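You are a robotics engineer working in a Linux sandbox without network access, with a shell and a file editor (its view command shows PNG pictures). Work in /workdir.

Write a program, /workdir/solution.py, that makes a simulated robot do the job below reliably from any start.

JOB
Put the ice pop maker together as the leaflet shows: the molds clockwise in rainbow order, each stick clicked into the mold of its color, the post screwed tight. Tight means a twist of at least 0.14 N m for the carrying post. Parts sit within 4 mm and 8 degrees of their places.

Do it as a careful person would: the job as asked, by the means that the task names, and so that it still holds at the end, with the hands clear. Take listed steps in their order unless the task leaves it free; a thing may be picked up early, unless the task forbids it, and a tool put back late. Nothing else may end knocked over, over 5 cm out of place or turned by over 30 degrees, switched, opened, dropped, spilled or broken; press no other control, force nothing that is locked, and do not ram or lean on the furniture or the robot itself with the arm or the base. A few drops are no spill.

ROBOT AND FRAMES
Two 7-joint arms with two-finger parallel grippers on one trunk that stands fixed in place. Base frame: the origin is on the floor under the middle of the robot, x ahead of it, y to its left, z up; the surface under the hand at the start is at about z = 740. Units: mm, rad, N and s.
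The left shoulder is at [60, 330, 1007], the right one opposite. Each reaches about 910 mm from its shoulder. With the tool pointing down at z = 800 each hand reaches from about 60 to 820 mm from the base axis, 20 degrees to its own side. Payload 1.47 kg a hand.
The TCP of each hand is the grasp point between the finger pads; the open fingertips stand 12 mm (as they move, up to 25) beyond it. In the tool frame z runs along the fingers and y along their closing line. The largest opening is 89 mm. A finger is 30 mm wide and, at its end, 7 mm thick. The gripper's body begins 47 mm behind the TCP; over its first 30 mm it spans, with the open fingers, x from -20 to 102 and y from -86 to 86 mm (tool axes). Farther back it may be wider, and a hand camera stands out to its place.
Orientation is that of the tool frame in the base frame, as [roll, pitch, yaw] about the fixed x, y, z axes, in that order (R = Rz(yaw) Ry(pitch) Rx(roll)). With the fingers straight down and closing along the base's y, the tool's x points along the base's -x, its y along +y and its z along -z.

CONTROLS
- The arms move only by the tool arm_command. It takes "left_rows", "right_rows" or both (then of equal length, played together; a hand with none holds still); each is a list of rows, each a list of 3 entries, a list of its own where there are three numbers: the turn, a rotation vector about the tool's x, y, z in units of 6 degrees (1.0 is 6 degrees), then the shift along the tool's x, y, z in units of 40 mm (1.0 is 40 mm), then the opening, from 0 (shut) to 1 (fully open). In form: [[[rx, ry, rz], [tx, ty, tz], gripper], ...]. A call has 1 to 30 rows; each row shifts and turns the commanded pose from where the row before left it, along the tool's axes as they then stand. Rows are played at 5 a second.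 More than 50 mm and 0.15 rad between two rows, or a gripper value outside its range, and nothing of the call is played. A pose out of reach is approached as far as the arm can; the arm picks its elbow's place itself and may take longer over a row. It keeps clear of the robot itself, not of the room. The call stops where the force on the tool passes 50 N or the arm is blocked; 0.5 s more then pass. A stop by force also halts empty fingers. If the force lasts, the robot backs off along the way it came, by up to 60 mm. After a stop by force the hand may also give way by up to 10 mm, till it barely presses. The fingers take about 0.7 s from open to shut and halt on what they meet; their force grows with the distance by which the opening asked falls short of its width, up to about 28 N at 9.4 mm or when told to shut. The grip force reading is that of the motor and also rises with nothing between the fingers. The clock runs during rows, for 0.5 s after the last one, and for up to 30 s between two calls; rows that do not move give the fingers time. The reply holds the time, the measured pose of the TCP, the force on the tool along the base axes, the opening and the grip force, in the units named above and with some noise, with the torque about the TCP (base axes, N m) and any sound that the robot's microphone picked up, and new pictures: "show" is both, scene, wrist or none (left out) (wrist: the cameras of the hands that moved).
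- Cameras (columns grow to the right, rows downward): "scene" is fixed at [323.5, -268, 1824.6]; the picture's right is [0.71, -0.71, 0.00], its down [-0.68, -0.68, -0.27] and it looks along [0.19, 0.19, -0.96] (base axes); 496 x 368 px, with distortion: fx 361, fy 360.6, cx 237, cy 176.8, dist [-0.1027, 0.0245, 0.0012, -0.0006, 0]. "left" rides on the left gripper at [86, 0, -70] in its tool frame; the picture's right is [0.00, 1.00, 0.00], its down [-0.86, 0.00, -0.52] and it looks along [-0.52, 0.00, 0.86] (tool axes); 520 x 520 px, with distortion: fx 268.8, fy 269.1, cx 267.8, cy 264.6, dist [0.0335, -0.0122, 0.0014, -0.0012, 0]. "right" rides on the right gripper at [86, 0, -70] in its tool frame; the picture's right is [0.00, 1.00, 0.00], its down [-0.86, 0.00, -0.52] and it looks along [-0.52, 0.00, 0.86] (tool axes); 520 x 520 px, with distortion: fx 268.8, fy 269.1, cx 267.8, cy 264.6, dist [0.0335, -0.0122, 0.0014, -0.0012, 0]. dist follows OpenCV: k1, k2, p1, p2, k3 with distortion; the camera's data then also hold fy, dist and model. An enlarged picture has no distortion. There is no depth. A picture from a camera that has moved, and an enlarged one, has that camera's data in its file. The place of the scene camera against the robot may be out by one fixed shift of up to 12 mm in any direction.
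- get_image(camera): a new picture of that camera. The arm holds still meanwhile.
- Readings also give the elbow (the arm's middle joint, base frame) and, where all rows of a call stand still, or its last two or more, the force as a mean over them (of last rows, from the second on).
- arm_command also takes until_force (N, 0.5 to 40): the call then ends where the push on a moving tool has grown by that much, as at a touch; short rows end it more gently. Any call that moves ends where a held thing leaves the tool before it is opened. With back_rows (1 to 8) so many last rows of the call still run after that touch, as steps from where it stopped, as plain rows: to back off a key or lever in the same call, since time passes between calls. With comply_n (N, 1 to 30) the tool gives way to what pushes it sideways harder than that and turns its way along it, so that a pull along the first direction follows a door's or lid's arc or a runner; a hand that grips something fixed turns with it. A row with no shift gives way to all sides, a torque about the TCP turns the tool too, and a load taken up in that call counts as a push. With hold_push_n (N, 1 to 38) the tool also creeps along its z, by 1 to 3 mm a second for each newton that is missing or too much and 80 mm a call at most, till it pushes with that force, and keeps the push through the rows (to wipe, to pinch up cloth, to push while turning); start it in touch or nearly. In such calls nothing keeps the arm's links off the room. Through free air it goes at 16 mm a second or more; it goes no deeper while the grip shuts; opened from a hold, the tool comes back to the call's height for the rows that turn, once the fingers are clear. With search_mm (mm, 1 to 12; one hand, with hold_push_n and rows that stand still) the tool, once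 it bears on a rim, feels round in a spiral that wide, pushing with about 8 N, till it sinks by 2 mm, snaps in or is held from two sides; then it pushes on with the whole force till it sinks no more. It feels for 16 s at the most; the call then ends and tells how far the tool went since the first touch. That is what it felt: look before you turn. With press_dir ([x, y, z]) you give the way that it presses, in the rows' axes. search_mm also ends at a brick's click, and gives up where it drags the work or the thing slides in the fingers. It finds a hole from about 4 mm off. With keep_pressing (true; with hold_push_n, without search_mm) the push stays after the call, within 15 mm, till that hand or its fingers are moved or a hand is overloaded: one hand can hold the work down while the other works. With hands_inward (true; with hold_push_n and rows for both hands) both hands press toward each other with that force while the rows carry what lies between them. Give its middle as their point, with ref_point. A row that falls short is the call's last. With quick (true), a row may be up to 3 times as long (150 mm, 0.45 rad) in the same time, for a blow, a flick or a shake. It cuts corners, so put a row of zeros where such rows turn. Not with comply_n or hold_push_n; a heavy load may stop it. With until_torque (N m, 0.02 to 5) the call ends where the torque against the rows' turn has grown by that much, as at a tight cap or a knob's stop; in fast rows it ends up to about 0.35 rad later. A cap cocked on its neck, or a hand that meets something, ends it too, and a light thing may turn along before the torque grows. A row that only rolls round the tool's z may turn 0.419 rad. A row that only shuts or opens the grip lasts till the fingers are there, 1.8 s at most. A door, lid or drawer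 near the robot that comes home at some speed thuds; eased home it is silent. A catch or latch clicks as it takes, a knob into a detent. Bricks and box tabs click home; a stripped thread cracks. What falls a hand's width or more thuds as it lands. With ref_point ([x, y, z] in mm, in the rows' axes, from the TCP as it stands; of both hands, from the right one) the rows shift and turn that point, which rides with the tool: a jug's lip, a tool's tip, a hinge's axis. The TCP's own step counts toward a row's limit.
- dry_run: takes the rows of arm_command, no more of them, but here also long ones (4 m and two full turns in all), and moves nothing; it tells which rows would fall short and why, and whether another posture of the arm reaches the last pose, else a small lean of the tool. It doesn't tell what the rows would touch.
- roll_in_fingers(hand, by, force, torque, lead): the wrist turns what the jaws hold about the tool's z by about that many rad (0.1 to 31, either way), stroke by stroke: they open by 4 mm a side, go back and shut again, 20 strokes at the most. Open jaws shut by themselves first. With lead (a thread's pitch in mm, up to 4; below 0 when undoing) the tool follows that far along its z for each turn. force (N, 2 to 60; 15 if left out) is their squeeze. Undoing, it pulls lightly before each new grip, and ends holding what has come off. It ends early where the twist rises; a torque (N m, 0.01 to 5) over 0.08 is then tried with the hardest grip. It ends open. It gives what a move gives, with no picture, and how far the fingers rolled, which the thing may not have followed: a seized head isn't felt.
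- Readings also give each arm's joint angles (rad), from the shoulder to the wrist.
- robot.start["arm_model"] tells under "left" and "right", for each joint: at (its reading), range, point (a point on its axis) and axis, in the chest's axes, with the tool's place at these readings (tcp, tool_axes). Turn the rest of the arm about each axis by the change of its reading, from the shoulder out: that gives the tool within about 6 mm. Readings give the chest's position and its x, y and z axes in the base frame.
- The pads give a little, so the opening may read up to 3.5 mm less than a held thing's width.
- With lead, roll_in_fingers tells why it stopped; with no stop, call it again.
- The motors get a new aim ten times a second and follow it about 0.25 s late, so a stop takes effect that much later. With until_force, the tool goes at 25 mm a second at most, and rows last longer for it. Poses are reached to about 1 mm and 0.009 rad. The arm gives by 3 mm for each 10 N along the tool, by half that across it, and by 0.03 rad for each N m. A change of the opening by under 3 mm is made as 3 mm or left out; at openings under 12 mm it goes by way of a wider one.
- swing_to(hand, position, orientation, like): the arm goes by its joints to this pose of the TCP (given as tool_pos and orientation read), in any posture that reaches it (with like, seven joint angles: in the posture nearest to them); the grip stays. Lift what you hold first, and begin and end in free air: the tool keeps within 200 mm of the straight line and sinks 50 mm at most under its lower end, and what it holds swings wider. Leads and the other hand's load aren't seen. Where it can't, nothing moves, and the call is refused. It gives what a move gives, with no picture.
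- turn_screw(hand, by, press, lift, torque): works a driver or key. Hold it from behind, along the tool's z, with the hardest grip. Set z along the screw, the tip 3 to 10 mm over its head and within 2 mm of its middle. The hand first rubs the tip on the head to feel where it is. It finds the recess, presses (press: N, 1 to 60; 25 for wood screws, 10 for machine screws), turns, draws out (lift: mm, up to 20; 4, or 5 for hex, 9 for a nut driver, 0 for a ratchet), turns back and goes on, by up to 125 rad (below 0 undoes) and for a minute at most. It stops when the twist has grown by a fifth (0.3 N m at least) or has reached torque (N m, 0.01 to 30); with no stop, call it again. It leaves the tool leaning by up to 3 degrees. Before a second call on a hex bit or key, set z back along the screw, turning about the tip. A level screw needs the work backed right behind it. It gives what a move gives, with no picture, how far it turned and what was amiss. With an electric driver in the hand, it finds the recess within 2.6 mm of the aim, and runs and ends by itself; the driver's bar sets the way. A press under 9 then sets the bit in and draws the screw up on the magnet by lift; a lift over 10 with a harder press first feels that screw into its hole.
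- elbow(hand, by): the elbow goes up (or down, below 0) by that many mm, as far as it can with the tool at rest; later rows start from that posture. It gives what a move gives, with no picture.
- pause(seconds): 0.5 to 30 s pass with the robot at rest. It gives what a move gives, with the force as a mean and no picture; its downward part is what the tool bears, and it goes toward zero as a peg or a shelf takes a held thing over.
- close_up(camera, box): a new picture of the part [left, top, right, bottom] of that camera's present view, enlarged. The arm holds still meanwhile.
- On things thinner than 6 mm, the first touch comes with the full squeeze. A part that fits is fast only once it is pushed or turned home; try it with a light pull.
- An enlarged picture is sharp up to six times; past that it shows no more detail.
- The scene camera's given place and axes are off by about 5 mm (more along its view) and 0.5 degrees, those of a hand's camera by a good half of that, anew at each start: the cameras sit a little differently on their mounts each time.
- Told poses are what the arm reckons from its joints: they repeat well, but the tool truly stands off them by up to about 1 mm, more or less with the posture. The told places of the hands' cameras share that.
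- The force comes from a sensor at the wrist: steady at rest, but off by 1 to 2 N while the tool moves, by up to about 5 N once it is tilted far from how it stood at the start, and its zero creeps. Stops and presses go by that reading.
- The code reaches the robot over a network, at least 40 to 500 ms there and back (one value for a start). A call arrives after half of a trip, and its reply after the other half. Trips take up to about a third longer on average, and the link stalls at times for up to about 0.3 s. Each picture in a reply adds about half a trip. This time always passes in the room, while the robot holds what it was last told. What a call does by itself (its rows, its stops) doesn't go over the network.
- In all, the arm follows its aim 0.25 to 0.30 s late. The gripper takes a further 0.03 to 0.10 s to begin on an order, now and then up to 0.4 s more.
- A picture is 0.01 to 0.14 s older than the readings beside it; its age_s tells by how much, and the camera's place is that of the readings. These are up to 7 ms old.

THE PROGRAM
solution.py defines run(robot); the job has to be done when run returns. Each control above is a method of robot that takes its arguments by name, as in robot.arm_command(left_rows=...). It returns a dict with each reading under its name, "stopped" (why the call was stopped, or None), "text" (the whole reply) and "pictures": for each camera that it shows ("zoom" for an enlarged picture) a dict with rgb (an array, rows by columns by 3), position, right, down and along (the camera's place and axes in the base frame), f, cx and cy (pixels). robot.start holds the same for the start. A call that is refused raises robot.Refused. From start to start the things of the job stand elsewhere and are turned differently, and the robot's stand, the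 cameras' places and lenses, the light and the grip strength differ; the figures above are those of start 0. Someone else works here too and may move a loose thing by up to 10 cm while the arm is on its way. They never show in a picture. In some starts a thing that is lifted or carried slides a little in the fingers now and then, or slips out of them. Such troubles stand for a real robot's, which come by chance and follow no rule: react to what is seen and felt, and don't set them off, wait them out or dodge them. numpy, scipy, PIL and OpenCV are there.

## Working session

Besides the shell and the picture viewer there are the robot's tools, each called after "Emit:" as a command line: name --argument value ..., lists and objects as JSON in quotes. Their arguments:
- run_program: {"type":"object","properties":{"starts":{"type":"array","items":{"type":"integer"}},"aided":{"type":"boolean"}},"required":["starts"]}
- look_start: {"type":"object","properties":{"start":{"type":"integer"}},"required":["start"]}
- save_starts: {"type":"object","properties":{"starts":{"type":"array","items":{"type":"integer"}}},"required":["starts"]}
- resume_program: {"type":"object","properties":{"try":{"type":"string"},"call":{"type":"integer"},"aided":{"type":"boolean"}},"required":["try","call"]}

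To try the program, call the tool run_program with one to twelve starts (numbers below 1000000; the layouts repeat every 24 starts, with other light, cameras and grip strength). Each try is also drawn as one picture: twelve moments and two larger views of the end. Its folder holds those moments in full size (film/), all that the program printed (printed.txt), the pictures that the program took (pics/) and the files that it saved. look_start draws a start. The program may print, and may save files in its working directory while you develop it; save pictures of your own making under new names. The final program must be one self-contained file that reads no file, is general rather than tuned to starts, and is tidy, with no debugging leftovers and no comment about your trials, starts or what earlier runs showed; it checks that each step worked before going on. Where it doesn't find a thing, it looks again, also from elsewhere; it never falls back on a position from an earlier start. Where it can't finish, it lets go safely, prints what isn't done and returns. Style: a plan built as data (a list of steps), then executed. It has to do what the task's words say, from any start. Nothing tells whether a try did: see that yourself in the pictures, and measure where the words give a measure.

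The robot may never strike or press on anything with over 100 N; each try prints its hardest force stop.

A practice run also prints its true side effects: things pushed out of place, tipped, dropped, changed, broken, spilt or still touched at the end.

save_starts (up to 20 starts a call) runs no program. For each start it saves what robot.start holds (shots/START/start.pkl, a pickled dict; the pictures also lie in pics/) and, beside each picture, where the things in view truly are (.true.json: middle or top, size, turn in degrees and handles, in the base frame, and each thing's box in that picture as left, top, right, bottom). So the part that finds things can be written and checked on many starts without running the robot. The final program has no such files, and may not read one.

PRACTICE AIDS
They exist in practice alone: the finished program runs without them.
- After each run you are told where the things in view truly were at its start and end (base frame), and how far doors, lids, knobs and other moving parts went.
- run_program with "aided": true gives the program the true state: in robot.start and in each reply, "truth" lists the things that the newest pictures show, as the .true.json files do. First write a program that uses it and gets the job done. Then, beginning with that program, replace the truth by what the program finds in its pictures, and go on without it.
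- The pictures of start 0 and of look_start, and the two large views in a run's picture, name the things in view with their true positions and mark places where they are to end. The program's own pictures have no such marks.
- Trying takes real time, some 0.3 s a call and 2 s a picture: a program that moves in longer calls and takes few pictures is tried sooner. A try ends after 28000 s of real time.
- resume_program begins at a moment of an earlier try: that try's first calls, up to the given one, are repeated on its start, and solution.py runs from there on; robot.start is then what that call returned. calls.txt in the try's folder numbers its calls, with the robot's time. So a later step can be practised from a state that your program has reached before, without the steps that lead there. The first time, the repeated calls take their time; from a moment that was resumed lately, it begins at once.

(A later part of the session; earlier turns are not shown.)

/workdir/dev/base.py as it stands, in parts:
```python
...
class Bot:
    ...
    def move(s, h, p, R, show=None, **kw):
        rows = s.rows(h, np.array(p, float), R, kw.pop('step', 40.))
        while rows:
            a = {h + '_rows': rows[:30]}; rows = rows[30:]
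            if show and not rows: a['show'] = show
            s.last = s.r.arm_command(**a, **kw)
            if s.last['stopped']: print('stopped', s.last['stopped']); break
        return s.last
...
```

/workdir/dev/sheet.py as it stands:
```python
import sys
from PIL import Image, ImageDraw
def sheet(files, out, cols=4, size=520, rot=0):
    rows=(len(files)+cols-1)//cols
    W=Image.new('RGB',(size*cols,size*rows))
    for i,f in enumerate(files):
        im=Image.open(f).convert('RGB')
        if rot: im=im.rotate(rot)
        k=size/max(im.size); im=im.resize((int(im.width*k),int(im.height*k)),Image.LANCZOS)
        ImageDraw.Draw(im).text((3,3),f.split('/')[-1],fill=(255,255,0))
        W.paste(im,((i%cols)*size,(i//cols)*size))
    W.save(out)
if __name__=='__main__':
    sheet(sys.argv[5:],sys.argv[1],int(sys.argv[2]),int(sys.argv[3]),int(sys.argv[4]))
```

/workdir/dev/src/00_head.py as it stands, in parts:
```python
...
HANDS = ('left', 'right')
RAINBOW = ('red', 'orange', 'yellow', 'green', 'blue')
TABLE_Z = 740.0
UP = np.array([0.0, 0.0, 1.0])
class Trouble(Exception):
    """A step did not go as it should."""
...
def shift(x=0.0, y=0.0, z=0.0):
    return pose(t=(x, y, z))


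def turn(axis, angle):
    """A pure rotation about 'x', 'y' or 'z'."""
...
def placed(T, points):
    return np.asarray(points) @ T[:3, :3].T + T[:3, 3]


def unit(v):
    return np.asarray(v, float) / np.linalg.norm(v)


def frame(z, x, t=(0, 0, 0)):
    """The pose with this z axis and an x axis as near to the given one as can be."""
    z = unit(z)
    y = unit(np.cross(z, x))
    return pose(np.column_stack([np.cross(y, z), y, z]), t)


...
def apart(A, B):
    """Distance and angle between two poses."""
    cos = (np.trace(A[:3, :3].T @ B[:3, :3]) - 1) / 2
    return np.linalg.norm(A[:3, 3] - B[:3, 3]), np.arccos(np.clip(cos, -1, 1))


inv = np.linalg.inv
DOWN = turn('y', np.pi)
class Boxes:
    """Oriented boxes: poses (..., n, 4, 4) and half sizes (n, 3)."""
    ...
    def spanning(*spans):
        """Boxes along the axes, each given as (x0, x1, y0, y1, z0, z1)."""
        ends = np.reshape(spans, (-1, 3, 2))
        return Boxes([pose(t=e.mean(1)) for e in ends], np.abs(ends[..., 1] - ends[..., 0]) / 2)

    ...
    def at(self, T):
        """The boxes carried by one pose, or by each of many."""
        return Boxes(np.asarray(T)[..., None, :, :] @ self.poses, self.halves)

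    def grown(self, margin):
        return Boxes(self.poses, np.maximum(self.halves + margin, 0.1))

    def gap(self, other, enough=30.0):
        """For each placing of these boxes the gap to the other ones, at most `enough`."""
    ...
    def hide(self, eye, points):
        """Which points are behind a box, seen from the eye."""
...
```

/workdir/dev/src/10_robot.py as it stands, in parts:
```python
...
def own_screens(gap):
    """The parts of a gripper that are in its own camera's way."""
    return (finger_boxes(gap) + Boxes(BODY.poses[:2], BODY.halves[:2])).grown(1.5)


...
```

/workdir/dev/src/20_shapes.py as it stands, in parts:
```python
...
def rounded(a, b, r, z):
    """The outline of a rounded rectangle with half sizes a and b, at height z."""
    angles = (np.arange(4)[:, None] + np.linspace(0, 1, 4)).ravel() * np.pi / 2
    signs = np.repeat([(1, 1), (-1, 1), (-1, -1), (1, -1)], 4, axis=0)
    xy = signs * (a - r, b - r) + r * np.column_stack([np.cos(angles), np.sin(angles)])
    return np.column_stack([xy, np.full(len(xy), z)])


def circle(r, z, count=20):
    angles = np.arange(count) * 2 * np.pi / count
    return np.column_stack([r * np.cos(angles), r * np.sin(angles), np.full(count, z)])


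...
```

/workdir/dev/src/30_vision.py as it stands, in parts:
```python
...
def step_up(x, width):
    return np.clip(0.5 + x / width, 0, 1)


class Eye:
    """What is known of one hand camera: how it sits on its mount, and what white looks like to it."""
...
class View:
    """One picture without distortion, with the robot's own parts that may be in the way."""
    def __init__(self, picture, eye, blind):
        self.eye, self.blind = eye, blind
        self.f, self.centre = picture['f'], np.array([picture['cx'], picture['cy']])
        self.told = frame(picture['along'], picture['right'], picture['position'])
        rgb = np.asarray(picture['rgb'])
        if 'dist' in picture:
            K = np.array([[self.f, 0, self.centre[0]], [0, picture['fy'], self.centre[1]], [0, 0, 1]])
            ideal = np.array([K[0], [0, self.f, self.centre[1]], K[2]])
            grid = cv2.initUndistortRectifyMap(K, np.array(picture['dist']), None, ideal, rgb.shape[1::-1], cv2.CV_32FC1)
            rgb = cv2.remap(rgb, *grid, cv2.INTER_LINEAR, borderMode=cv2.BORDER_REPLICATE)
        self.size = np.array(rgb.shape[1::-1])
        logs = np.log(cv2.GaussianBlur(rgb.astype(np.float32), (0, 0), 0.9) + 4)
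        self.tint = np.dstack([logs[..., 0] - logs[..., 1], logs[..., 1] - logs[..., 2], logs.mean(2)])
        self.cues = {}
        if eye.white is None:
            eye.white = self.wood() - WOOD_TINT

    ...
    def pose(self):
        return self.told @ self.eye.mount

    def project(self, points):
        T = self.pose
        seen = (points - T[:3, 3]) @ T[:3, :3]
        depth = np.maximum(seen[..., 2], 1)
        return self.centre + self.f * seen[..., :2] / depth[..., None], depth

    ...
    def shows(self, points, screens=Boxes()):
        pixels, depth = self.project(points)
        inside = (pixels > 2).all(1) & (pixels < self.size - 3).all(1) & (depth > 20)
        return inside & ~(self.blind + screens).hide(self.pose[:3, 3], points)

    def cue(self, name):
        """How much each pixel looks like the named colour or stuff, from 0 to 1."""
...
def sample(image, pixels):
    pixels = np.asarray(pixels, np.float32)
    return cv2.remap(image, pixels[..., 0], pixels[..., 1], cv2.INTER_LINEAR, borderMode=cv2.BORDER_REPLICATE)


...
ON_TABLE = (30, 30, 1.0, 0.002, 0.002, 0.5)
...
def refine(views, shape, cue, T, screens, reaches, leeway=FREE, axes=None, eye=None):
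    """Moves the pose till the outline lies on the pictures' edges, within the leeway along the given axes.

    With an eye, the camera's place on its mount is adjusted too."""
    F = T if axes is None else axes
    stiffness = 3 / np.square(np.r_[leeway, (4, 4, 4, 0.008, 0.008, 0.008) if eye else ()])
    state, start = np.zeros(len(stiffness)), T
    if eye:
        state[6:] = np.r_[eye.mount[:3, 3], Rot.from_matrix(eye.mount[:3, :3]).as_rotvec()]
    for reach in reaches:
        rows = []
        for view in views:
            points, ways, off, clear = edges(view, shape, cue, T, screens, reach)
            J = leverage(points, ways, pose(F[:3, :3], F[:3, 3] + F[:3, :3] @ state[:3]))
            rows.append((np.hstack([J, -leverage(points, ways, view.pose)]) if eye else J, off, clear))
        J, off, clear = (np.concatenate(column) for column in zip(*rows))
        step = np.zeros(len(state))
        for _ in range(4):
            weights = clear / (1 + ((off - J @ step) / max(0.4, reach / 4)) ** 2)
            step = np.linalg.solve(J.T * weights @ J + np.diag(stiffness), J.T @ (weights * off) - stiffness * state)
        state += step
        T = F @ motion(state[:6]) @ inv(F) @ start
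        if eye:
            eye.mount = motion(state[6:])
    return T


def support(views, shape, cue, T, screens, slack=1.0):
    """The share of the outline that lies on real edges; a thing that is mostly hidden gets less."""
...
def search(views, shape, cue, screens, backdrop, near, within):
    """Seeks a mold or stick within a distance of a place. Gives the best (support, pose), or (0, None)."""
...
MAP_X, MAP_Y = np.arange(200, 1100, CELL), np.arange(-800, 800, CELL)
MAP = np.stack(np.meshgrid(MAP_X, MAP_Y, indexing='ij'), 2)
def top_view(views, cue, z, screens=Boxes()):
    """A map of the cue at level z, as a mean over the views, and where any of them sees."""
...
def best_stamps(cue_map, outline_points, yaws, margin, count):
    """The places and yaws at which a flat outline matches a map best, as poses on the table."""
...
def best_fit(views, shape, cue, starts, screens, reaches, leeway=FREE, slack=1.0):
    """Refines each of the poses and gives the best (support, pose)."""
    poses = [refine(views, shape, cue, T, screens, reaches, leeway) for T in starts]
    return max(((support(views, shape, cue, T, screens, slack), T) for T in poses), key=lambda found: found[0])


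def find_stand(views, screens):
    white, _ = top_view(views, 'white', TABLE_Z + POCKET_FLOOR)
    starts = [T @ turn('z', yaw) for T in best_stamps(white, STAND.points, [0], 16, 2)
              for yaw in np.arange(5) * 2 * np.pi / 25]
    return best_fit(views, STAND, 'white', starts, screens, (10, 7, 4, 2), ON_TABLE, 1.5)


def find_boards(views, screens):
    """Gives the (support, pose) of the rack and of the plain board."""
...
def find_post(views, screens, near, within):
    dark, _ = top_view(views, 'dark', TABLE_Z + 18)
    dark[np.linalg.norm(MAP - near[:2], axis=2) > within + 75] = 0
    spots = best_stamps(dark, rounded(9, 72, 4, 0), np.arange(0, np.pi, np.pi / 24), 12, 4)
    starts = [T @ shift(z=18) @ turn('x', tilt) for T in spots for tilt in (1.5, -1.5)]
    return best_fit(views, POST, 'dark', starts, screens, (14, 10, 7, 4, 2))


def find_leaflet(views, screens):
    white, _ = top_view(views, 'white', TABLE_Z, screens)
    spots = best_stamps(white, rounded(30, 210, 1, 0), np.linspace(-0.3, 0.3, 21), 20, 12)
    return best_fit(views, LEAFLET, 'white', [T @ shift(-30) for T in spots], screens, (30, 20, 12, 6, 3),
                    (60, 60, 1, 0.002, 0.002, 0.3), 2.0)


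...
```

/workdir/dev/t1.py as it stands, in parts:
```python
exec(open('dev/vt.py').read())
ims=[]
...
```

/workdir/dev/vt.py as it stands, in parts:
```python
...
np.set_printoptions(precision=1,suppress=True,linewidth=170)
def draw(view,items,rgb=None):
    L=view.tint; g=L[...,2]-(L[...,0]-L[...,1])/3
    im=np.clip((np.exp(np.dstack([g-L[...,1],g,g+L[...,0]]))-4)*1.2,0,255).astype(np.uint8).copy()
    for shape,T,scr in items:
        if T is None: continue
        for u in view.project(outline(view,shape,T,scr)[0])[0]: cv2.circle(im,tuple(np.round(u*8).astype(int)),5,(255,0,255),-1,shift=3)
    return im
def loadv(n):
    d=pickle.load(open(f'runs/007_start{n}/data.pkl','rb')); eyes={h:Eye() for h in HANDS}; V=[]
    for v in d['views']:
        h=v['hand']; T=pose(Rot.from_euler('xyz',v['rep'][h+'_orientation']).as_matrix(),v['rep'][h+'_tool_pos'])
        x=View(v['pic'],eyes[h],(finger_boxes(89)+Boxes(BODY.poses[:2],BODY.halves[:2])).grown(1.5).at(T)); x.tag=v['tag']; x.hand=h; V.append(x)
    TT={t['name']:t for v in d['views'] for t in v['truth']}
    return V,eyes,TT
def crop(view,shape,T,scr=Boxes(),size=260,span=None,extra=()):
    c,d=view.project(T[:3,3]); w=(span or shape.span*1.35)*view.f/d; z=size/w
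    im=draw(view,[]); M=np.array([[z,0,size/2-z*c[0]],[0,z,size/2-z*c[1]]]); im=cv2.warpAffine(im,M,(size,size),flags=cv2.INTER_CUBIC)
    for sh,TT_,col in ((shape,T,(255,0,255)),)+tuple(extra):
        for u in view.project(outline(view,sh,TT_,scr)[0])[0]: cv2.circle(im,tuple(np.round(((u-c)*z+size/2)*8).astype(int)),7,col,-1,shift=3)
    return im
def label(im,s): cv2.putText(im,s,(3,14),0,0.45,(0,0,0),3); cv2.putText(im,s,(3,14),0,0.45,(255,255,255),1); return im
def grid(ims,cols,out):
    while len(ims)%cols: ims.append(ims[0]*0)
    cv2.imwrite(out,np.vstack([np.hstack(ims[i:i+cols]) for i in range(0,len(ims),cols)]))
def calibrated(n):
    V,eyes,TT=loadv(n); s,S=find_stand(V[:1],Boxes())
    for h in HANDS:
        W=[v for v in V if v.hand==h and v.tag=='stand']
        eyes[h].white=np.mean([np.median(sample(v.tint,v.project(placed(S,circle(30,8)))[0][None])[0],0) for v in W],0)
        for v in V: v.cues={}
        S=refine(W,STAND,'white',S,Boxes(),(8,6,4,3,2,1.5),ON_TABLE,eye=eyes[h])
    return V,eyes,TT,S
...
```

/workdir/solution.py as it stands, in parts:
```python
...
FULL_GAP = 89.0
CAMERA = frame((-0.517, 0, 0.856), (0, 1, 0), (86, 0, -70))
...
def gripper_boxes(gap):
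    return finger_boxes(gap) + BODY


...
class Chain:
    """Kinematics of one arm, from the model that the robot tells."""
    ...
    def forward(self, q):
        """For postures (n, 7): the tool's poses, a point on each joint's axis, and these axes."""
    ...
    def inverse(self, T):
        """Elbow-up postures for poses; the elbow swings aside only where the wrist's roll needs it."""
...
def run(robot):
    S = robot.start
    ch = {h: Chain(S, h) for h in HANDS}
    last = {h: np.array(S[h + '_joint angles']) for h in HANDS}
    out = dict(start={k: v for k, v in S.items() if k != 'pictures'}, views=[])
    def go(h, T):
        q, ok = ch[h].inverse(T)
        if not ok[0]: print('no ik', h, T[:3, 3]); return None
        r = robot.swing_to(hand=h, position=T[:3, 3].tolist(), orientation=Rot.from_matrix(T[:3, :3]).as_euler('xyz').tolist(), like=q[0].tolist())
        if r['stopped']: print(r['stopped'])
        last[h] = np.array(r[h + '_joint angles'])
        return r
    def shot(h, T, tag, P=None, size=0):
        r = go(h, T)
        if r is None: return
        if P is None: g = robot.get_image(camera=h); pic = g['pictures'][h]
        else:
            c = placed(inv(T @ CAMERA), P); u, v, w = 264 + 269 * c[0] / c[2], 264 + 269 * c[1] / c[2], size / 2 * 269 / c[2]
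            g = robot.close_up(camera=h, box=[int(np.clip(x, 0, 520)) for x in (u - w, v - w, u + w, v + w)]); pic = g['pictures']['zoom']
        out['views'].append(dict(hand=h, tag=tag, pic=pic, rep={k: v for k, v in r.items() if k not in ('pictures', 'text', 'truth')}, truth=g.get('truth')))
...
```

View /workdir/v/a.png

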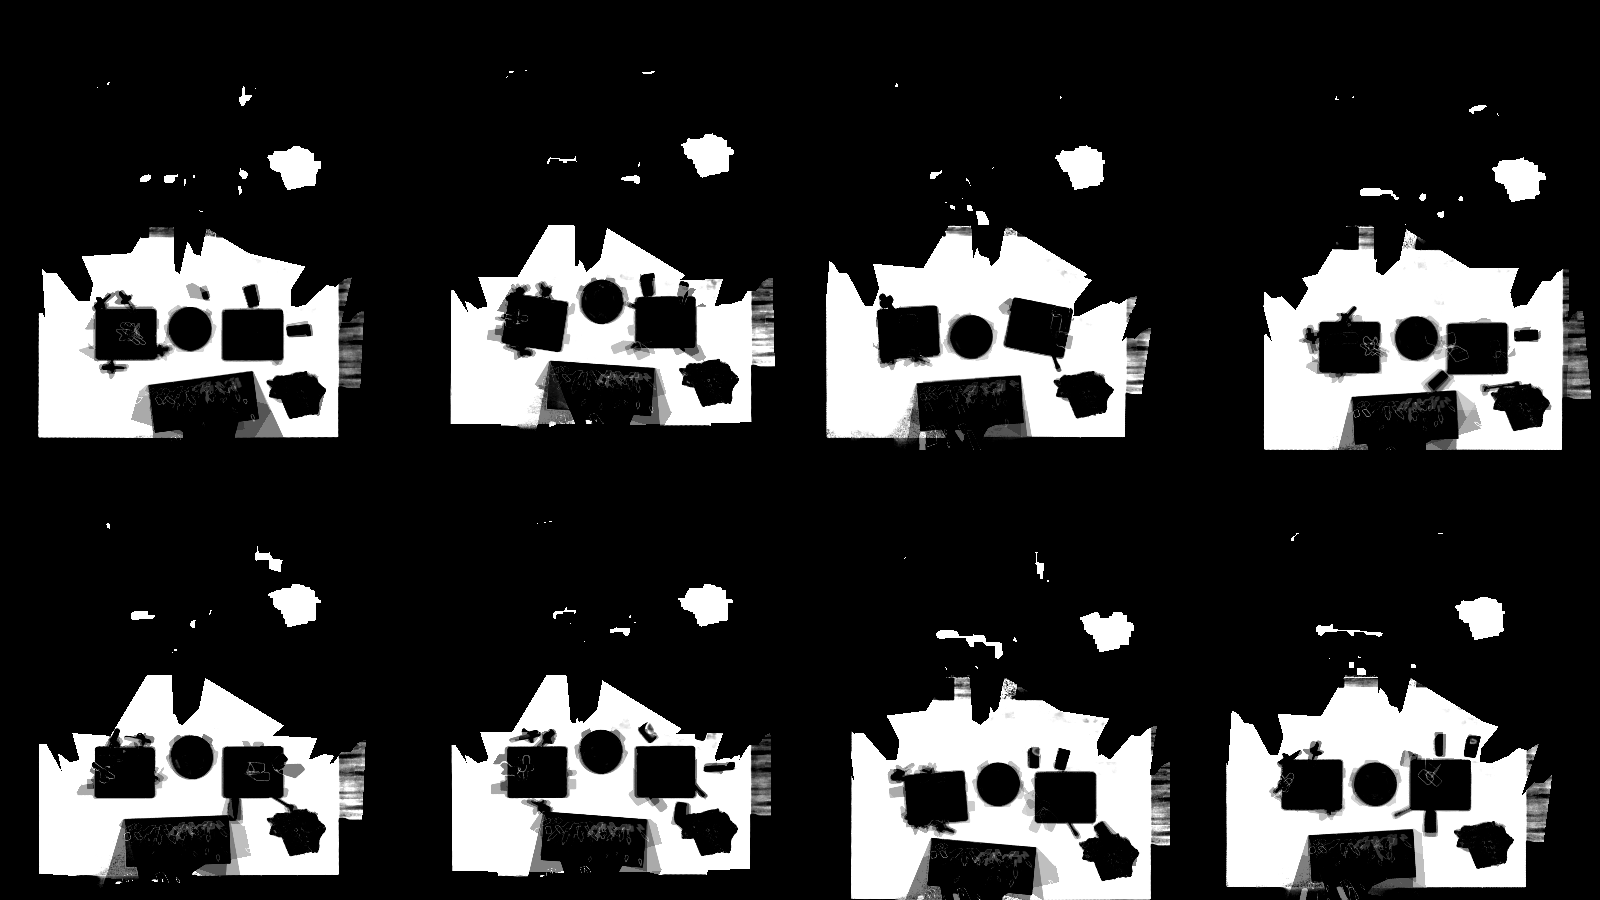

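```bash
cd /workdir && python3 - <<'EOF'
p='dev/src/30_vision.py'; s=open(p).read()
s=s[:s.index("def find_leaflet(")]+'''def find_table(views):
    """The far edge (x) and the right edge (y) of the table's wood; walls stand there."""
    wood, seen = top_view(views, 'wood', TABLE_Z)
    wood = wood > 0.5
    rows, columns = (wood.sum(axis) > 0.15 * seen.sum(axis) + 8 for axis in (1, 0))
    return MAP_X[rows].max(), MAP_Y[columns].min()


def find_leaflet(views, screens, far, right):
    white, _ = top_view(views, 'white', TABLE_Z, screens)
    white[(MAP[..., 0] > far - 20) | (MAP[..., 1] < right + 20)] = 0
    spots = best_stamps(white, rounded(30, 210, 1, 0), np.linspace(-0.4, 0.4, 27), 20, 4)
    return best_fit(views, LEAFLET, 'white', [T @ shift(-30) for T in spots], screens, (30, 20, 12, 6, 3),
                    (60, 60, 1, 0.002, 0.002, 0.3), 2.0)


def find_cloth(views, screens):
    """Strips that cover the checked cloth, where red and white lie finely mixed."""
    for view in views:
        view.cues['cloth'] = step_up(np.minimum(*(cv2.blur(view.cue(cue), (15, 15)) for cue in ('red', 'white'))) - 0.1, 0.06)
    mixed = (top_view(views, 'cloth', TABLE_Z + 15, screens)[0] > 0.3).astype(np.uint8)
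    mixed = cv2.morphologyEx(mixed, cv2.MORPH_CLOSE, np.ones((7, 7), np.uint8))
    cells = MAP[cv2.morphologyEx(mixed, cv2.MORPH_OPEN, np.ones((9, 9), np.uint8)) > 0]
    strips = [cells[cells[:, 0] // 16 == k] for k in np.unique(cells[:, 0] // 16)]
    return Boxes.spanning(*[(s[:, 0].min() - 2, s[:, 0].max() + 2, s[:, 1].min(), s[:, 1].max(), TABLE_Z, TABLE_Z + 30)
                            for s in strips])
'''
open(p,'w').write(s)
EOF
cat > dev/src/40_motion.py <<'EOF'


# ---------------------------------------------------------------- moving and looking

class Thing:
    """A thing of the job. Its pose is None while it is not known."""

    def __init__(self, name, shape, cue):
        self.name, self.shape, self.cue = name, shape, cue
        self.pose = None

    @property
    def boxes(self):
        return self.shape.boxes.at(self.pose)


class Hand:
    """An arm's state. While it holds a thing, `grip` is the tool's pose in that thing's frame."""

    def __init__(self, start, name):
        self.name, self.side = name, 1 if name == 'left' else -1
        self.chain, self.eye = Chain(start, name), Eye()
        self.rest = shift(380, self.side * 300, 1060) @ turn('z', self.side * 1.3) @ DOWN
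        self.held = self.grip = self.other = None
        self.opening = FULL_GAP
        self.read(start)

    def read(self, reply):
        def reading(key):
            return np.array(reply[f'{self.name}_{key}'], float)
        self.pose = pose(Rot.from_euler('xyz', reading('orientation')).as_matrix(), reading('tool_pos'))
        self.joints, self.gap = reading('joint angles'), float(reading('finger_gap'))
        self.force, self.torque = reading('force'), reading('wrist_torque')
        if self.held:
            self.held.pose = self.pose @ inv(self.grip)

    def tool_boxes(self):
        """The gripper and its load, in the tool's frame."""
        return gripper_boxes(self.gap) + (self.held.shape.boxes.at(inv(self.grip)) if self.held else Boxes())

    def arm_boxes(self):
        links = self.chain.links(self.joints)
        return Boxes(links.poses[0], links.halves) + gripper_boxes(self.gap).at(self.pose)


class Bench:
    """The robot at its table: what is known to stand there, and how to move and look among it."""

    def __init__(self, robot):
        self.robot = robot
        self.hands = self.left, self.right = [Hand(robot.start, name) for name in HANDS]
        self.left.other, self.right.other = self.right, self.left
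        self.stand, self.post = Thing('stand', STAND, 'white'), Thing('post', POST, 'dark')
        self.molds = [Thing(f'{color} mold', MOLD, color) for color in RAINBOW]
        self.sticks = [Thing(f'{color} stick', STICK, color) for color in RAINBOW]
        self.parts = [self.post] + self.molds + self.sticks
        self.table = Boxes.spanning((270, 1300, -900, 900, TABLE_Z - 100, TABLE_Z))
        self.walls = Boxes.spanning((270, 1300, -900, 900, TABLE_Z, TABLE_Z + 140), (740, 1300, -900, 900, TABLE_Z, 1010),
                                    (-500, 1300, -900, -480, 0, 2000))
        self.plates, self.troughs, self.leaflet, self.cloth = Boxes(), Boxes(), Boxes(), Boxes()

    def call(self, control, **arguments):
        reply = getattr(self.robot, control)(**arguments)
        for hand in self.hands:
            if f'{hand.name}_tool_pos' in reply:
                hand.read(reply)
        return reply

    def clutter(self, *but):
        """All that stands up from the table, but for the given things."""
        things = [t.boxes for t in [self.stand] + self.parts if t.pose is not None and t not in but]
        return sum(things, self.troughs + self.leaflet)

    def obstacles(self, *but):
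        return self.clutter(*but) + self.table + self.plates + self.walls

    def screens(self, thing):
        return self.clutter(thing).grown(-0.5)

    def room(self, hand, q):
        """For postures of an arm, the gap to all round it; the other arm counts as nearer than it is."""
        tool, links = hand.tool_boxes().at(hand.chain.forward(q)[0]), hand.chain.links(q)
        things, arm = self.obstacles(hand.held) + self.cloth, hand.other.arm_boxes()
        return np.min([tool.gap(things), links.gap(things), tool.gap(arm, 45) - 15, links.gap(arm, 60) - 30], axis=0)

    def ways(self, hand, T, goal):
        """Lists of postures that lead to the goal, the short ones first."""
        def postures(poses):
            q, ok = hand.chain.inverse(np.array(poses))
            return [[posture] for posture in q[ok]] + [[]]
        def raised(P):
            inward = unit((hand.chain.shoulder - P[:3, 3]) * (1, 1, 0))
            return [shift(*(UP * up + inward * back)) @ P for up, back in ((60, 0), (130, 20), (60, 70), (170, 100))]
        firsts = postures(raised(hand.pose) + [hand.pose @ shift(z=-80), hand.rest])
        lasts = postures(raised(T) + [T @ shift(z=-80), shift(z=80) @ hand.rest])
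        turned = [[np.r_[q[0][:6], goal[6]]] for q in firsts[:-1]] + [[np.r_[q[0][:6], hand.joints[6]]] for q in lasts[:-1]]
        ways = [[hand.joints] + a + b + [goal] for a in firsts for b in lasts]
        ways += [[hand.joints] + a + b + [goal] for a, b in zip(firsts[:-1], turned)]
        ways += [[hand.joints] + a + b + [goal] for a, b in zip(turned[len(firsts) - 1:], lasts)]
        return sorted(ways, key=lambda way: np.abs(np.diff(way, axis=0)).max(1).sum() + 0.4 * len(way))

    def is_clear(self, hand, way):
        """Whether a way keeps its distance; near its ends it may be as tight as these are."""
        q = np.vstack([np.linspace(a, b, int(np.abs(b - a) @ (9, 9, 6, 7, 4, 4, 2) * 2) + 2) for a, b in zip(way, way[1:])])
        room, tool = self.room(hand, q), hand.chain.forward(q)[0][:, :3, 3]
        needed = np.min([room[k] - 2 + 0.1 * np.linalg.norm(tool - tool[k], axis=1) for k in (0, -1)], axis=0)
        return (room > np.minimum(needed, 18)).all()

    def swing(self, hand, goal):
        """Goes by the joints to a posture, in stages where the tool would stray or sink."""
        tool = hand.chain.forward(np.linspace(hand.joints, goal, 9))[0]
        path = tool[:, :3, 3]
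        stray = np.linalg.norm(path - np.linspace(path[0], path[-1], 9), axis=1).max()
        if stray > 160 or path[:, 2].min() < min(path[0, 2], path[-1, 2]) - 35:
            self.swing(hand, (hand.joints + goal) / 2)
        reply = self.call('swing_to', hand=hand.name, position=path[-1].tolist(), like=goal.tolist(),
                          orientation=Rot.from_matrix(tool[-1, :3, :3]).as_euler('xyz').tolist())
        self.expect_free(hand, reply)

    def expect_free(self, hand, reply):
        if reply['stopped']:
            raise Trouble(f"the {hand.name} arm was stopped: {reply['stopped']}")

    def travel(self, hand, T):
        """Takes the hand through free air to a pose. Tells whether there was a way."""
        goals, ok = hand.chain.inverse(T)
        for way in self.ways(hand, T, goals[0]) if ok[0] else ():
            if self.is_clear(hand, [hand.joints] + way[1:]):
                try:
                    for q in way[1:]:
                        self.swing(hand, q)
                except self.robot.Refused:
                    continue
                return True
        return False

    def go(self, hand, T):
        if not self.travel(hand, T):
            raise Trouble(f'there is no clear way for the {hand.name} hand')

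    def park(self, hand):
        if apart(hand.pose, hand.rest)[0] > 20:
            self.go(hand, hand.rest)

    def glide(self, hand, T, stride=30.0, still=0, **options):
        """Moves the tool in a straight line, by at most `stride` mm a row, with some still rows after it."""
        step = inv(hand.pose) @ T
        distance, angle = apart(hand.pose, T)
        count = int(np.clip(np.ceil(max(distance / stride, angle / 0.1)), 1, 30 - still))
        spin = Rot.from_matrix(step[:3, :3]).as_rotvec() / count
        rows = [[(spin / np.radians(6)).tolist(), (Rot.from_rotvec(-k * spin).apply(step[:3, 3]) / count / 40).tolist()]
                for k in range(count)]
        return self.play(hand, rows + [[[0, 0, 0], [0, 0, 0]]] * still, **options)

    def play(self, hand, rows, **options):
        rows = [row + [hand.opening / FULL_GAP] for row in rows]
        return self.call('arm_command', **{f'{hand.name}_rows': rows}, **options)

    def set_fingers(self, hand, opening):
        hand.opening = float(np.clip(opening, 0, FULL_GAP))
        return self.play(hand, [[[0, 0, 0], [0, 0, 0]]] * 2)

    def look(self, hand):
        picture = self.call('get_image', camera=hand.name)['pictures'][hand.name]
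        return View(picture, hand.eye, own_screens(hand.gap).at(hand.pose) + hand.other.arm_boxes())

    def view_from_afar(self, hand, points, distance, earlier, screens, aims=None, rolled=0.15):
        """Takes a picture from where it adds most to the earlier views of the points.

        New lines of sight count, and so do new rolls of the camera, by the share `rolled`."""
        if not hand.held and hand.gap < FULL_GAP - 15 and self.room(hand, hand.joints)[0] > 25:
            self.set_fingers(hand, FULL_GAP)
        rays = [-UP] + [(turn('z', a) @ turn('y', tilt))[:3, :3] @ -UP for tilt in (0.35, 0.7) for a in np.arange(8) * np.pi / 4]
        spots = [frame(ray, (1, 0, 0), aim - distance * ray) for aim in aims or [points.mean(0)] for ray in rays]
        rolls = np.array([turn('z', a) @ turn('x', -0.12) for a in np.arange(8) * np.pi / 4])
        cameras = (np.array(spots)[:, None] @ rolls).reshape(-1, 4, 4)
        tools = cameras @ inv(CAMERA)
        q, ok = hand.chain.inverse(tools)
        in_view = np.repeat([~screens.hide(spot[:3, 3], points) for spot in spots], len(rolls), axis=0)[ok]
        cameras, tools, q = cameras[ok], tools[ok], q[ok]
        seen = (points - cameras[:, None, :3, 3]) @ cameras[:, :3, :3]
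        in_view &= (np.abs(seen[..., :2]).max(2) < 0.85 * seen[..., 2]) & (np.linalg.norm(seen, axis=2) < 1.45 * distance)
        in_view &= ~own_screens(hand.gap).at(inv(CAMERA)).hide(np.zeros(3), seen.reshape(-1, 3)).reshape(in_view.shape)
        sights = unit(points - cameras[:, None, :3, 3])
        worth = np.full(in_view.shape, 2.0)
        for view in earlier:
            angles = np.linalg.norm(sights - unit(points - view.pose[:3, 3]), axis=2)
            roll = np.linalg.norm(cameras[:, :3, 0] - view.pose[:3, 0], axis=1)[:, None]
            new = (1 - rolled) * np.minimum(angles / 0.7, 1) + rolled * roll / 2
            worth = np.where(view.shows(points, screens), np.minimum(worth, new), worth)
        gain = (worth * in_view).mean(1)
        for k in np.argsort(0.06 * np.abs(q - hand.joints).max(1) - gain / (gain.max() + 1e-6))[:80]:
            if self.room(hand, q[k])[0] > 22 and self.travel(hand, tools[k]):
                return self.look(hand)
        raise Trouble(f'the {hand.name} camera cannot get a view')
EOF
cat > dev/src/50_finding.py <<'EOF'


# ---------------------------------------------------------------- finding the things

class Finder(Bench):
    """Finds the things and keeps track of them."""

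    def __init__(self, robot):
        super().__init__(robot)
        self.overviews = []

    def scan(self, hand, count):
        """Pictures of the hand's half of the table, from other places than before."""
        self.park(hand.other)
        points = np.array([(x, hand.side * y, TABLE_Z + 20) for x in range(390, 920, 65) for y in range(-30, 570, 65)])
        aims = [np.array([x, hand.side * y, TABLE_Z]) for x in (500, 720) for y in (130, 380)]
        for _ in range(count):
            self.overviews.append(self.view_from_afar(hand, points, 400, self.overviews, self.troughs + self.leaflet, aims))
        return self.overviews[-count:]

    def adjust_camera(self, hand):
        """Learns from views of the stand how the camera sits and what white is to it."""
        stand, views = self.stand, []
        self.park(hand.other)
        ring = placed(stand.pose, circle(80, 20, 12))
        for _ in range(4):
            views.append(self.view_from_afar(hand, ring, 290, views, Boxes(), rolled=0.7))
        middle = placed(stand.pose, circle(30, POCKET_FLOOR))
        hand.eye.white = np.mean([np.median(sample(v.tint, v.project(middle)[0][None])[0], 0) for v in views], 0)
        for view in views + self.overviews:
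            view.cues.clear()
        screens = self.screens(stand)
        score, T = find_stand(views, screens)
        T = refine(views, STAND, 'white', T, screens, (6, 4, 3, 2, 1.5), ON_TABLE, eye=hand.eye)
        if support(views, STAND, 'white', T, screens) < 0.5:
            hand.eye.mount = np.eye(4)
            raise Trouble('the stand is not seen clearly')
        stand.pose = T

    def survey(self):
        """Finds the stand, the furniture and the loose parts."""
        views = []
        for hand in self.hands:
            views += self.scan(hand, 4)
        _, self.stand.pose = find_stand(views, Boxes())
        for hand in self.hands[::-1]:
            self.adjust_camera(hand)
        far, right = find_table(views)
        (_, rack), (_, board) = find_boards(views, Boxes())
        self.plates, self.troughs = BOARD.boxes.at(rack) + BOARD.boxes.at(board), TROUGHS.at(rack)
        score, leaflet = find_leaflet(views, self.stand.boxes.grown(6), far, right)
        self.leaflet = LEAFLET.boxes.at(leaflet)
        self.cloth = find_cloth(views, self.leaflet)
        self.walls = Boxes.spanning((far, far + 100, -900, 900, 0, 2000), (-500, 1300, right - 100, right, 0, 2000))
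        for part in self.parts:
            self.seek(part, views, self.stand.pose[:3, 3], 1000)

    def seek(self, part, views, near, within):
        """Seeks a loose part in the views and notes its pose if it is found."""
        screens = self.screens(part)
        if part is self.post:
            score, T = find_post(views, screens, near, within)
        else:
            score, T = search(views, part.shape, part.cue, screens, self.leaflet, near, within)
        if score > 0.3:
            part.pose = T
        return score
EOF
python3 - <<'EOF'
p='/workdir/dev/src/00_head.py'; s=open(p).read()
s=s.replace("return np.asarray(v, float) / np.linalg.norm(v)","return np.asarray(v, float) / np.linalg.norm(v, axis=-1, keepdims=True)")
open(p,'w').write(s)
p='/workdir/dev/src/30_vision.py'; s=open(p).read()
s=s.replace("""        self.size = np.array(rgb.shape[1::-1])
""","""        self.size = np.array(rgb.shape[1::-1])
""")
open(p,'w').write(s)
EOF
cat > dev/debug.py <<'EOF'


# ================= development only
import pickle, time, traceback
np.set_printoptions(precision=1, suppress=True, linewidth=200)
DBG = dict(views=[], truth={}, t=0.0, events=[], n=0)
def log(*a): print('[%5.0f #%d]' % (DBG['t'], DBG['n']), *a)
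_call = Bench.call
def call(self, control, **a):
    DBG['n'] += 1
    try: r = _call(self, control, **a)
    except self.robot.Refused as e:
        log('REFUSED', control, str(e)[:200]); raise
    DBG['t'] = r.get('time', DBG['t'])
    if r.get('truth'):
        DBG['now'] = {t['name']: t for t in r['truth']}; DBG['truth'].update(DBG['now'])
    if r.get('pictures'): DBG['pic'] = list(r['pictures'].values())[0]
    if r.get('stopped'): log('stopped', control, r['stopped'])
    DBG['reply'] = r
    return r
Bench.call = call
_look = Bench.look
def look(self, hand):
    v = _look(self, hand); v.id = len(DBG['views'])
    pic = dict(DBG['pic']); pic['rgb'] = cv2.imencode('.jpg', np.asarray(pic['rgb']), [cv2.IMWRITE_JPEG_QUALITY, 97, cv2.IMWRITE_JPEG_SAMPLING_FACTOR, cv2.IMWRITE_JPEG_SAMPLING_FACTOR_444])[1].tobytes()
    DBG['views'].append(dict(hand=hand.name, pic=pic, blind=(v.blind.poses, v.blind.halves), truth=DBG.get('now'), call=DBG['n'], tool=hand.pose,
                             things={t.name: t.pose for t in [self.stand] + self.parts}))
    return v
Bench.look = look
def tname(t): return {'stand': 'ice pop stand', 'post': 'carrying post'}.get(t.name, t.name)
def terr(t, T=None):
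    T = t.pose if T is None else T
    r = DBG['truth'].get(tname(t))
    if r is None or T is None: return '-'
    c = T[:3, 3] + (T[:3, 2] * 17 if t.name == 'stand' else 0)
    return 'err %s tilt %.0f/%d' % (c - r['centre'], np.degrees(np.arccos(np.clip(T[2, 2], -1, 1))), r['tilt'])
def state(b):
    B = lambda x: (x.poses, x.halves)
    return dict(things={t.name: t.pose for t in [b.stand] + b.parts}, eyes={h.name: (h.eye.mount, h.eye.white) for h in b.hands},
                boxes={k: B(getattr(b, k)) for k in ('walls', 'plates', 'troughs', 'leaflet', 'cloth')},
                start={k: v for k, v in b.robot.start.items() if k != 'pictures'})
def dump(b):
    pickle.dump(dict(state(b), views=DBG['views'], truth=DBG['truth'], events=DBG['events']), open('data.pkl', 'wb'))
EOF
cat > dev/main_survey.py <<'EOF'
def run(robot):
    b = Finder(robot)
    try:
        b.survey()
        for t in [b.stand] + b.parts: print(t.name[:8], '%.0f' % np.linalg.norm(t.pose[:3,3] - DBG['truth'][tname(t)]['centre']) if t.pose is not None else None, end='; ')
    except Exception: print(traceback.format_exc()[-600:])
    dump(b)
EOF
cat > dev/build.sh <<'EOF'
#!/bin/bash
# build.sh final | build.sh <extra files...>
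cd /workdir
if [ "$1" = final ]; then cat dev/src/*.py > solution.py; else cat dev/src/*.py dev/debug.py "$@" > solution.py; fi
python3 -m py_compile solution.py && wc -l solution.py
EOF
chmod +x dev/build.sh; dev/build.sh dev/main_survey.py; cat runs/007_start3/calls.txt | head -5; cat runs/007_start3/printed.txt | head
```

```text
1021 solution.py
1 2.2 s swing_to
2 6.1 s swing_to
3 6.3 s get_image
4 10.3 s swing_to
5 10.5 s close_up
no stand view left 3.3
no ik left [409.09566488 271.22418738 985.61930475]
no stand view right 3.3
no ik right [ 409.25977906 -262.1292794   985.61930475]
```

Emit:
run_program --starts '[3]' --aided true

```text
start 3: the program ran to its end; ended at 68 s after 36 calls; force stops 0; side effects: none; picture: runs/008_start3/film.png
truly, at the start (base frame, mm): ice pop stand middle [506.0, 5.0, 757.0], turned 87.0 degrees; red mold middle [442.0, 187.0, 752.0], turned -81.0 degrees; orange mold middle [676.0, 141.0, 789.0], turned 114.0 degrees; yellow mold middle [503.0, 333.0, 789.0], turned 168.0 degrees; green mold middle [622.0, 192.0, 789.0], turned -77.0 degrees; blue mold middle [674.0, 316.0, 789.0], turned 25.0 degrees; red stick middle [483.0, -332.0, 766.0], turned -152.0 degrees; orange stick middle [572.0, -343.0, 765.0], turned 174.0 degrees; yellow stick middle [479.0, -211.0, 757.0], turned -57.0 degrees; green stick middle [620.0, -204.0, 801.0], turned -99.0 degrees; blue stick middle [691.0, -313.0, 763.0], turned 159.0 degrees; carrying post middle [549.0, 175.0, 760.0], turned 178.0 degrees; stick board middle [587.0, -260.0, 774.0], turned -99.0 degrees; mold board middle [588.0, 257.0, 750.0], turned -90.0 degrees
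truly, at the end (base frame, mm): ice pop stand middle [506.0, 5.0, 757.0], turned 87.0 degrees; red mold middle [442.0, 187.0, 752.0], turned -81.0 degrees; orange mold middle [676.0, 141.0, 789.0], turned 114.0 degrees; yellow mold middle [503.0, 333.0, 789.0], turned 168.0 degrees; green mold middle [622.0, 192.0, 789.0], turned -77.0 degrees; blue mold middle [674.0, 316.0, 789.0], turned 25.0 degrees; red stick middle [483.0, -332.0, 766.0], turned -152.0 degrees; orange stick middle [572.0, -343.0, 765.0], turned 174.0 degrees; yellow stick middle [479.0, -211.0, 757.0], turned -57.0 degrees; green stick middle [620.0, -204.0, 801.0], turned -99.0 degrees; blue stick middle [691.0, -313.0, 763.0], turned 159.0 degrees; carrying post middle [549.0, 175.0, 760.0], turned 178.0 degrees; mold board middle [588.0, 257.0, 750.0], turned -90.0 degrees; ice pop leaflet middle [847.0, 0.0, 873.0], turned -94.0 degrees; stick board middle [587.0, -260.0, 774.0], turned -99.0 degrees
stand 16; post 4; red mold 2; orange m 2; yellow m 3; green mo 3; blue mol 3; red stic 3; orange s None; yellow s 3; green st 2; blue sti 4;
```

```bash
cd /workdir && python3 dev/sheet.py v/a.png 6 330 0 $(ls runs/008_start3/pics/*_left.png runs/008_start3/pics/*_right.png | sort | grep -v 000_); cat runs/008_start3/calls.txt | tr '\n' ';'
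```

```text
1 1.9 s swing_to;2 4.1 s swing_to;3 6.5 s swing_to;4 6.6 s get_image;5 9.2 s swing_to;6 9.3 s get_image;7 11.7 s swing_to;8 11.9 s get_image;9 17.0 s swing_to;10 17.2 s get_image;11 20.9 s swing_to;12 23.1 s swing_to;13 23.2 s get_image;14 26.8 s swing_to;15 27.0 s get_image;16 28.9 s swing_to;17 29.1 s get_image;18 31.9 s swing_to;19 32.1 s get_image;20 37.8 s swing_to;21 37.9 s get_image;22 40.4 s swing_to;23 40.5 s get_image;24 44.6 s swing_to;25 44.8 s get_image;26 47.0 s swing_to;27 47.2 s get_image;28 54.2 s swing_to;29 55.8 s swing_to;30 56.0 s get_image;31 60.4 s swing_to;32 60.6 s get_image;33 62.8 s swing_to;34 63.1 s get_image;35 67.3 s swing_to;36 67.6 s get_image;
```

View /workdir/v/a.png

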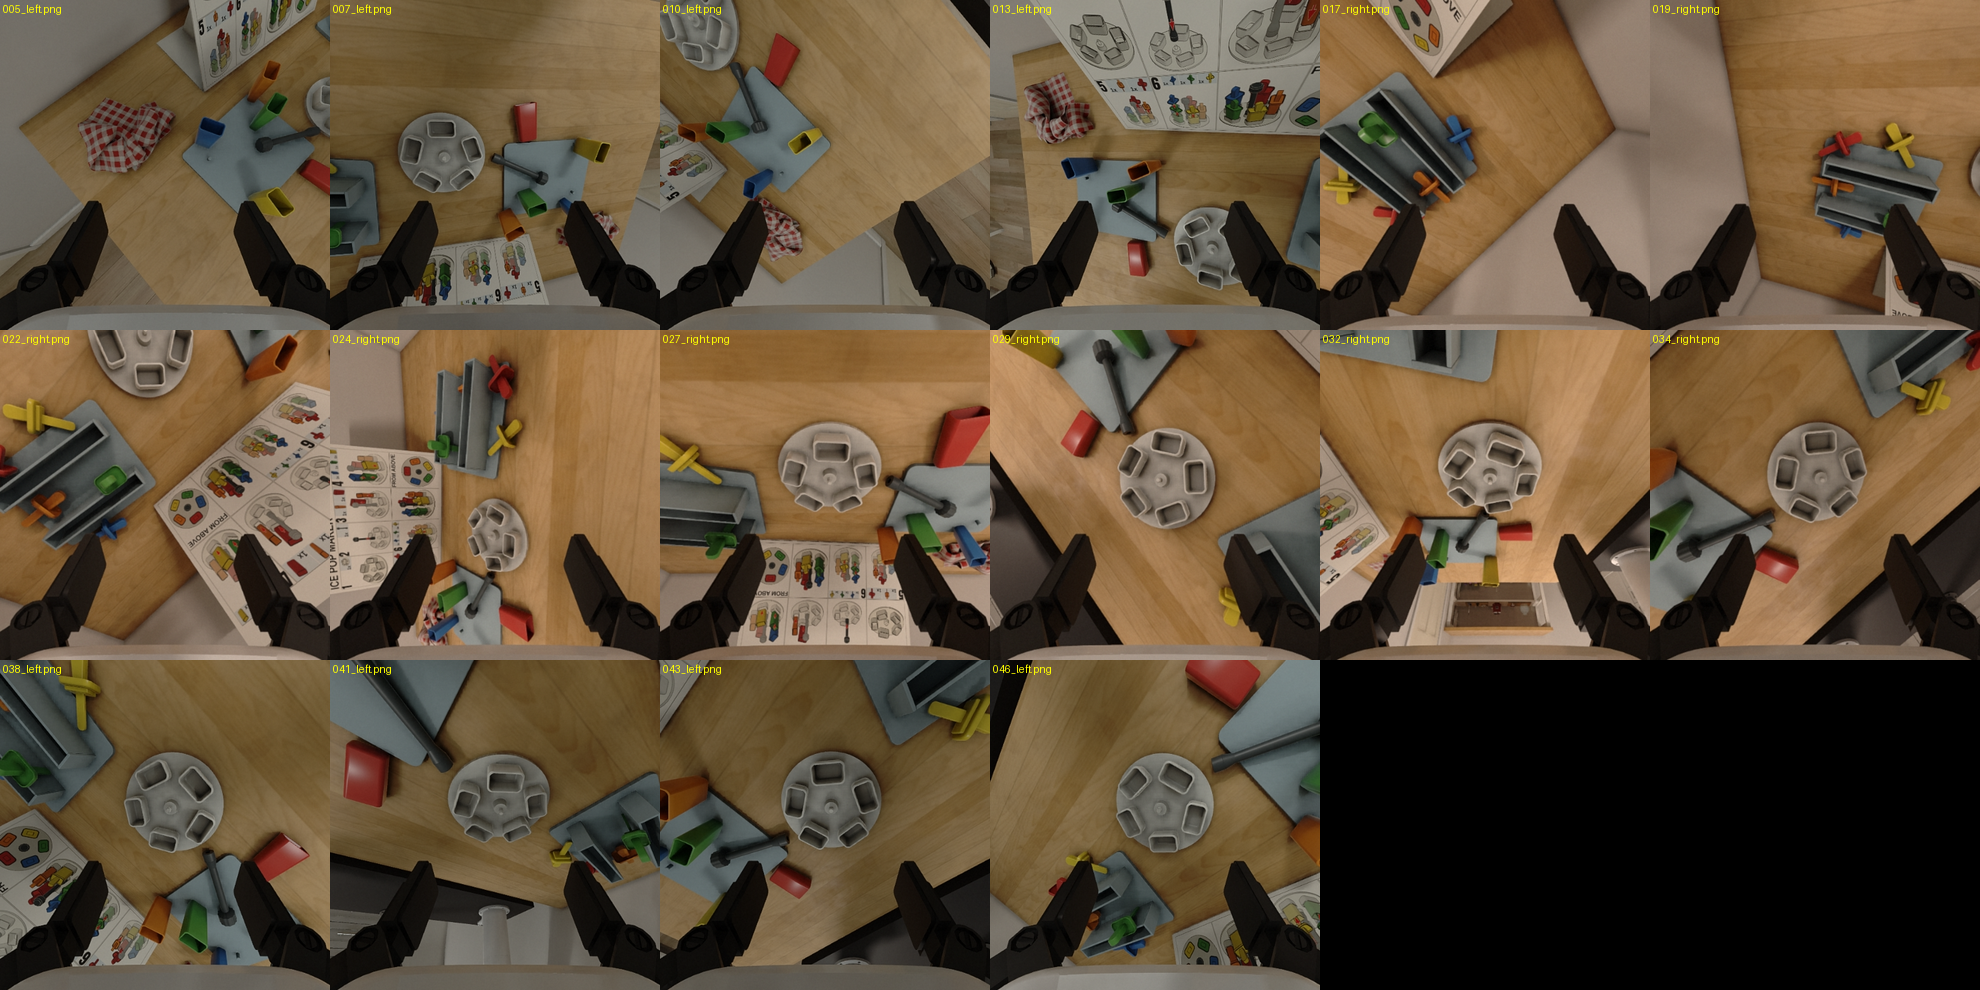

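```bash
cd /workdir && cat > dev/ld.py <<'EOF'
import pickle,sys,time,glob
for f in sorted(glob.glob('dev/src/*.py')): exec(compile(open(f).read(),f,'exec'))
np.set_printoptions(precision=1,suppress=True,linewidth=170)
src=open('dev/vt.py').read(); exec(src[src.index('def draw'):src.index('def loadv')]); exec(src[src.index('def crop'):src.index('def calibrated')])
class FakeRobot:
    class Refused(Exception): pass
    def __init__(s,start): s.start=start
def load(run,cls=None,views=True):
    d=pickle.load(open(glob.glob(f'runs/{run}/data.pkl')[-1],'rb'))
    b=(cls or globals().get('Job',Finder))(FakeRobot(d['start']))
    for h in b.hands: h.eye.mount,h.eye.white=d['eyes'][h.name]
    for k,v in d['boxes'].items(): setattr(b,k,Boxes(*v))
    b.by={t.name:t for t in [b.stand]+b.parts}
    for k,T in d['things'].items(): b.by[k].pose=T
    b.d=d; b.truth=d['truth']
    def view(i):
        v=d['views'][i]; pic=dict(v['pic']); pic['rgb']=cv2.imdecode(np.frombuffer(pic['rgb'],np.uint8),1)
        x=View(pic,getattr(b,v['hand']).eye,Boxes(*v['blind'])); x.rgb=pic['rgb']; x.hand=v['hand']; x.info=v; x.id=i; return x
    b.view=view
    return b
def tname(t): return {'stand': 'ice pop stand', 'post': 'carrying post'}.get(t.name, t.name)
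def terr(b,t,T=None):
    T=t.pose if T is None else T
    if T is None: return None
    return T[:3,3]+(T[:3,2]*17 if t.name=='stand' else 0)-b.truth[tname(t)]['centre']
EOF
cat > dev/t4.py <<'EOF'
exec(open('dev/ld.py').read())
b=load('008_start3'); V=[b.view(i) for i in range(16)]
for h in b.hands: print(h.eye.mount[:3,3], Rot.from_matrix(h.eye.mount[:3,:3]).as_rotvec()*57.3, h.eye.white*100)
for t in [b.stand]+b.parts: print(t.name,terr(b,t))
ims=[label(crop(v,STAND,b.stand.pose,size=390,span=210),'%.2f'%support([v],STAND,'white',b.stand.pose,Boxes())) for v in V[8:]]
grid(ims,4,'v/a.png')
EOF
python3 dev/t4.py
```

```text
[-0.5 -0.4 -1.5] [-0.   0.1  0.1] [  0.4   7.1 464.1]
[-0.2 -2.7  0.4] [ 0.2  0.1 -0.1] [  9.6  10.8 489.6]
stand [0.5 0.8 0.8]
post [ 1.4 -0.4 -4. ]
red mold [ 1.3  1.2 -1.1]
orange mold [ 1.1  0.7 -1.9]
yellow mold [-0.2  1.5 -2.6]
green mold [ 0.8  0.5 -2.4]
blue mold [ 1.9  1.6 -1.6]
red stick [ 0.3  0.5 -3.1]
orange stick None
yellow stick [ 0.7  0.3 -2.8]
green stick [ 1.4 -0.1 -1.7]
blue stick [ 1.3  0.1 -3.6]
```

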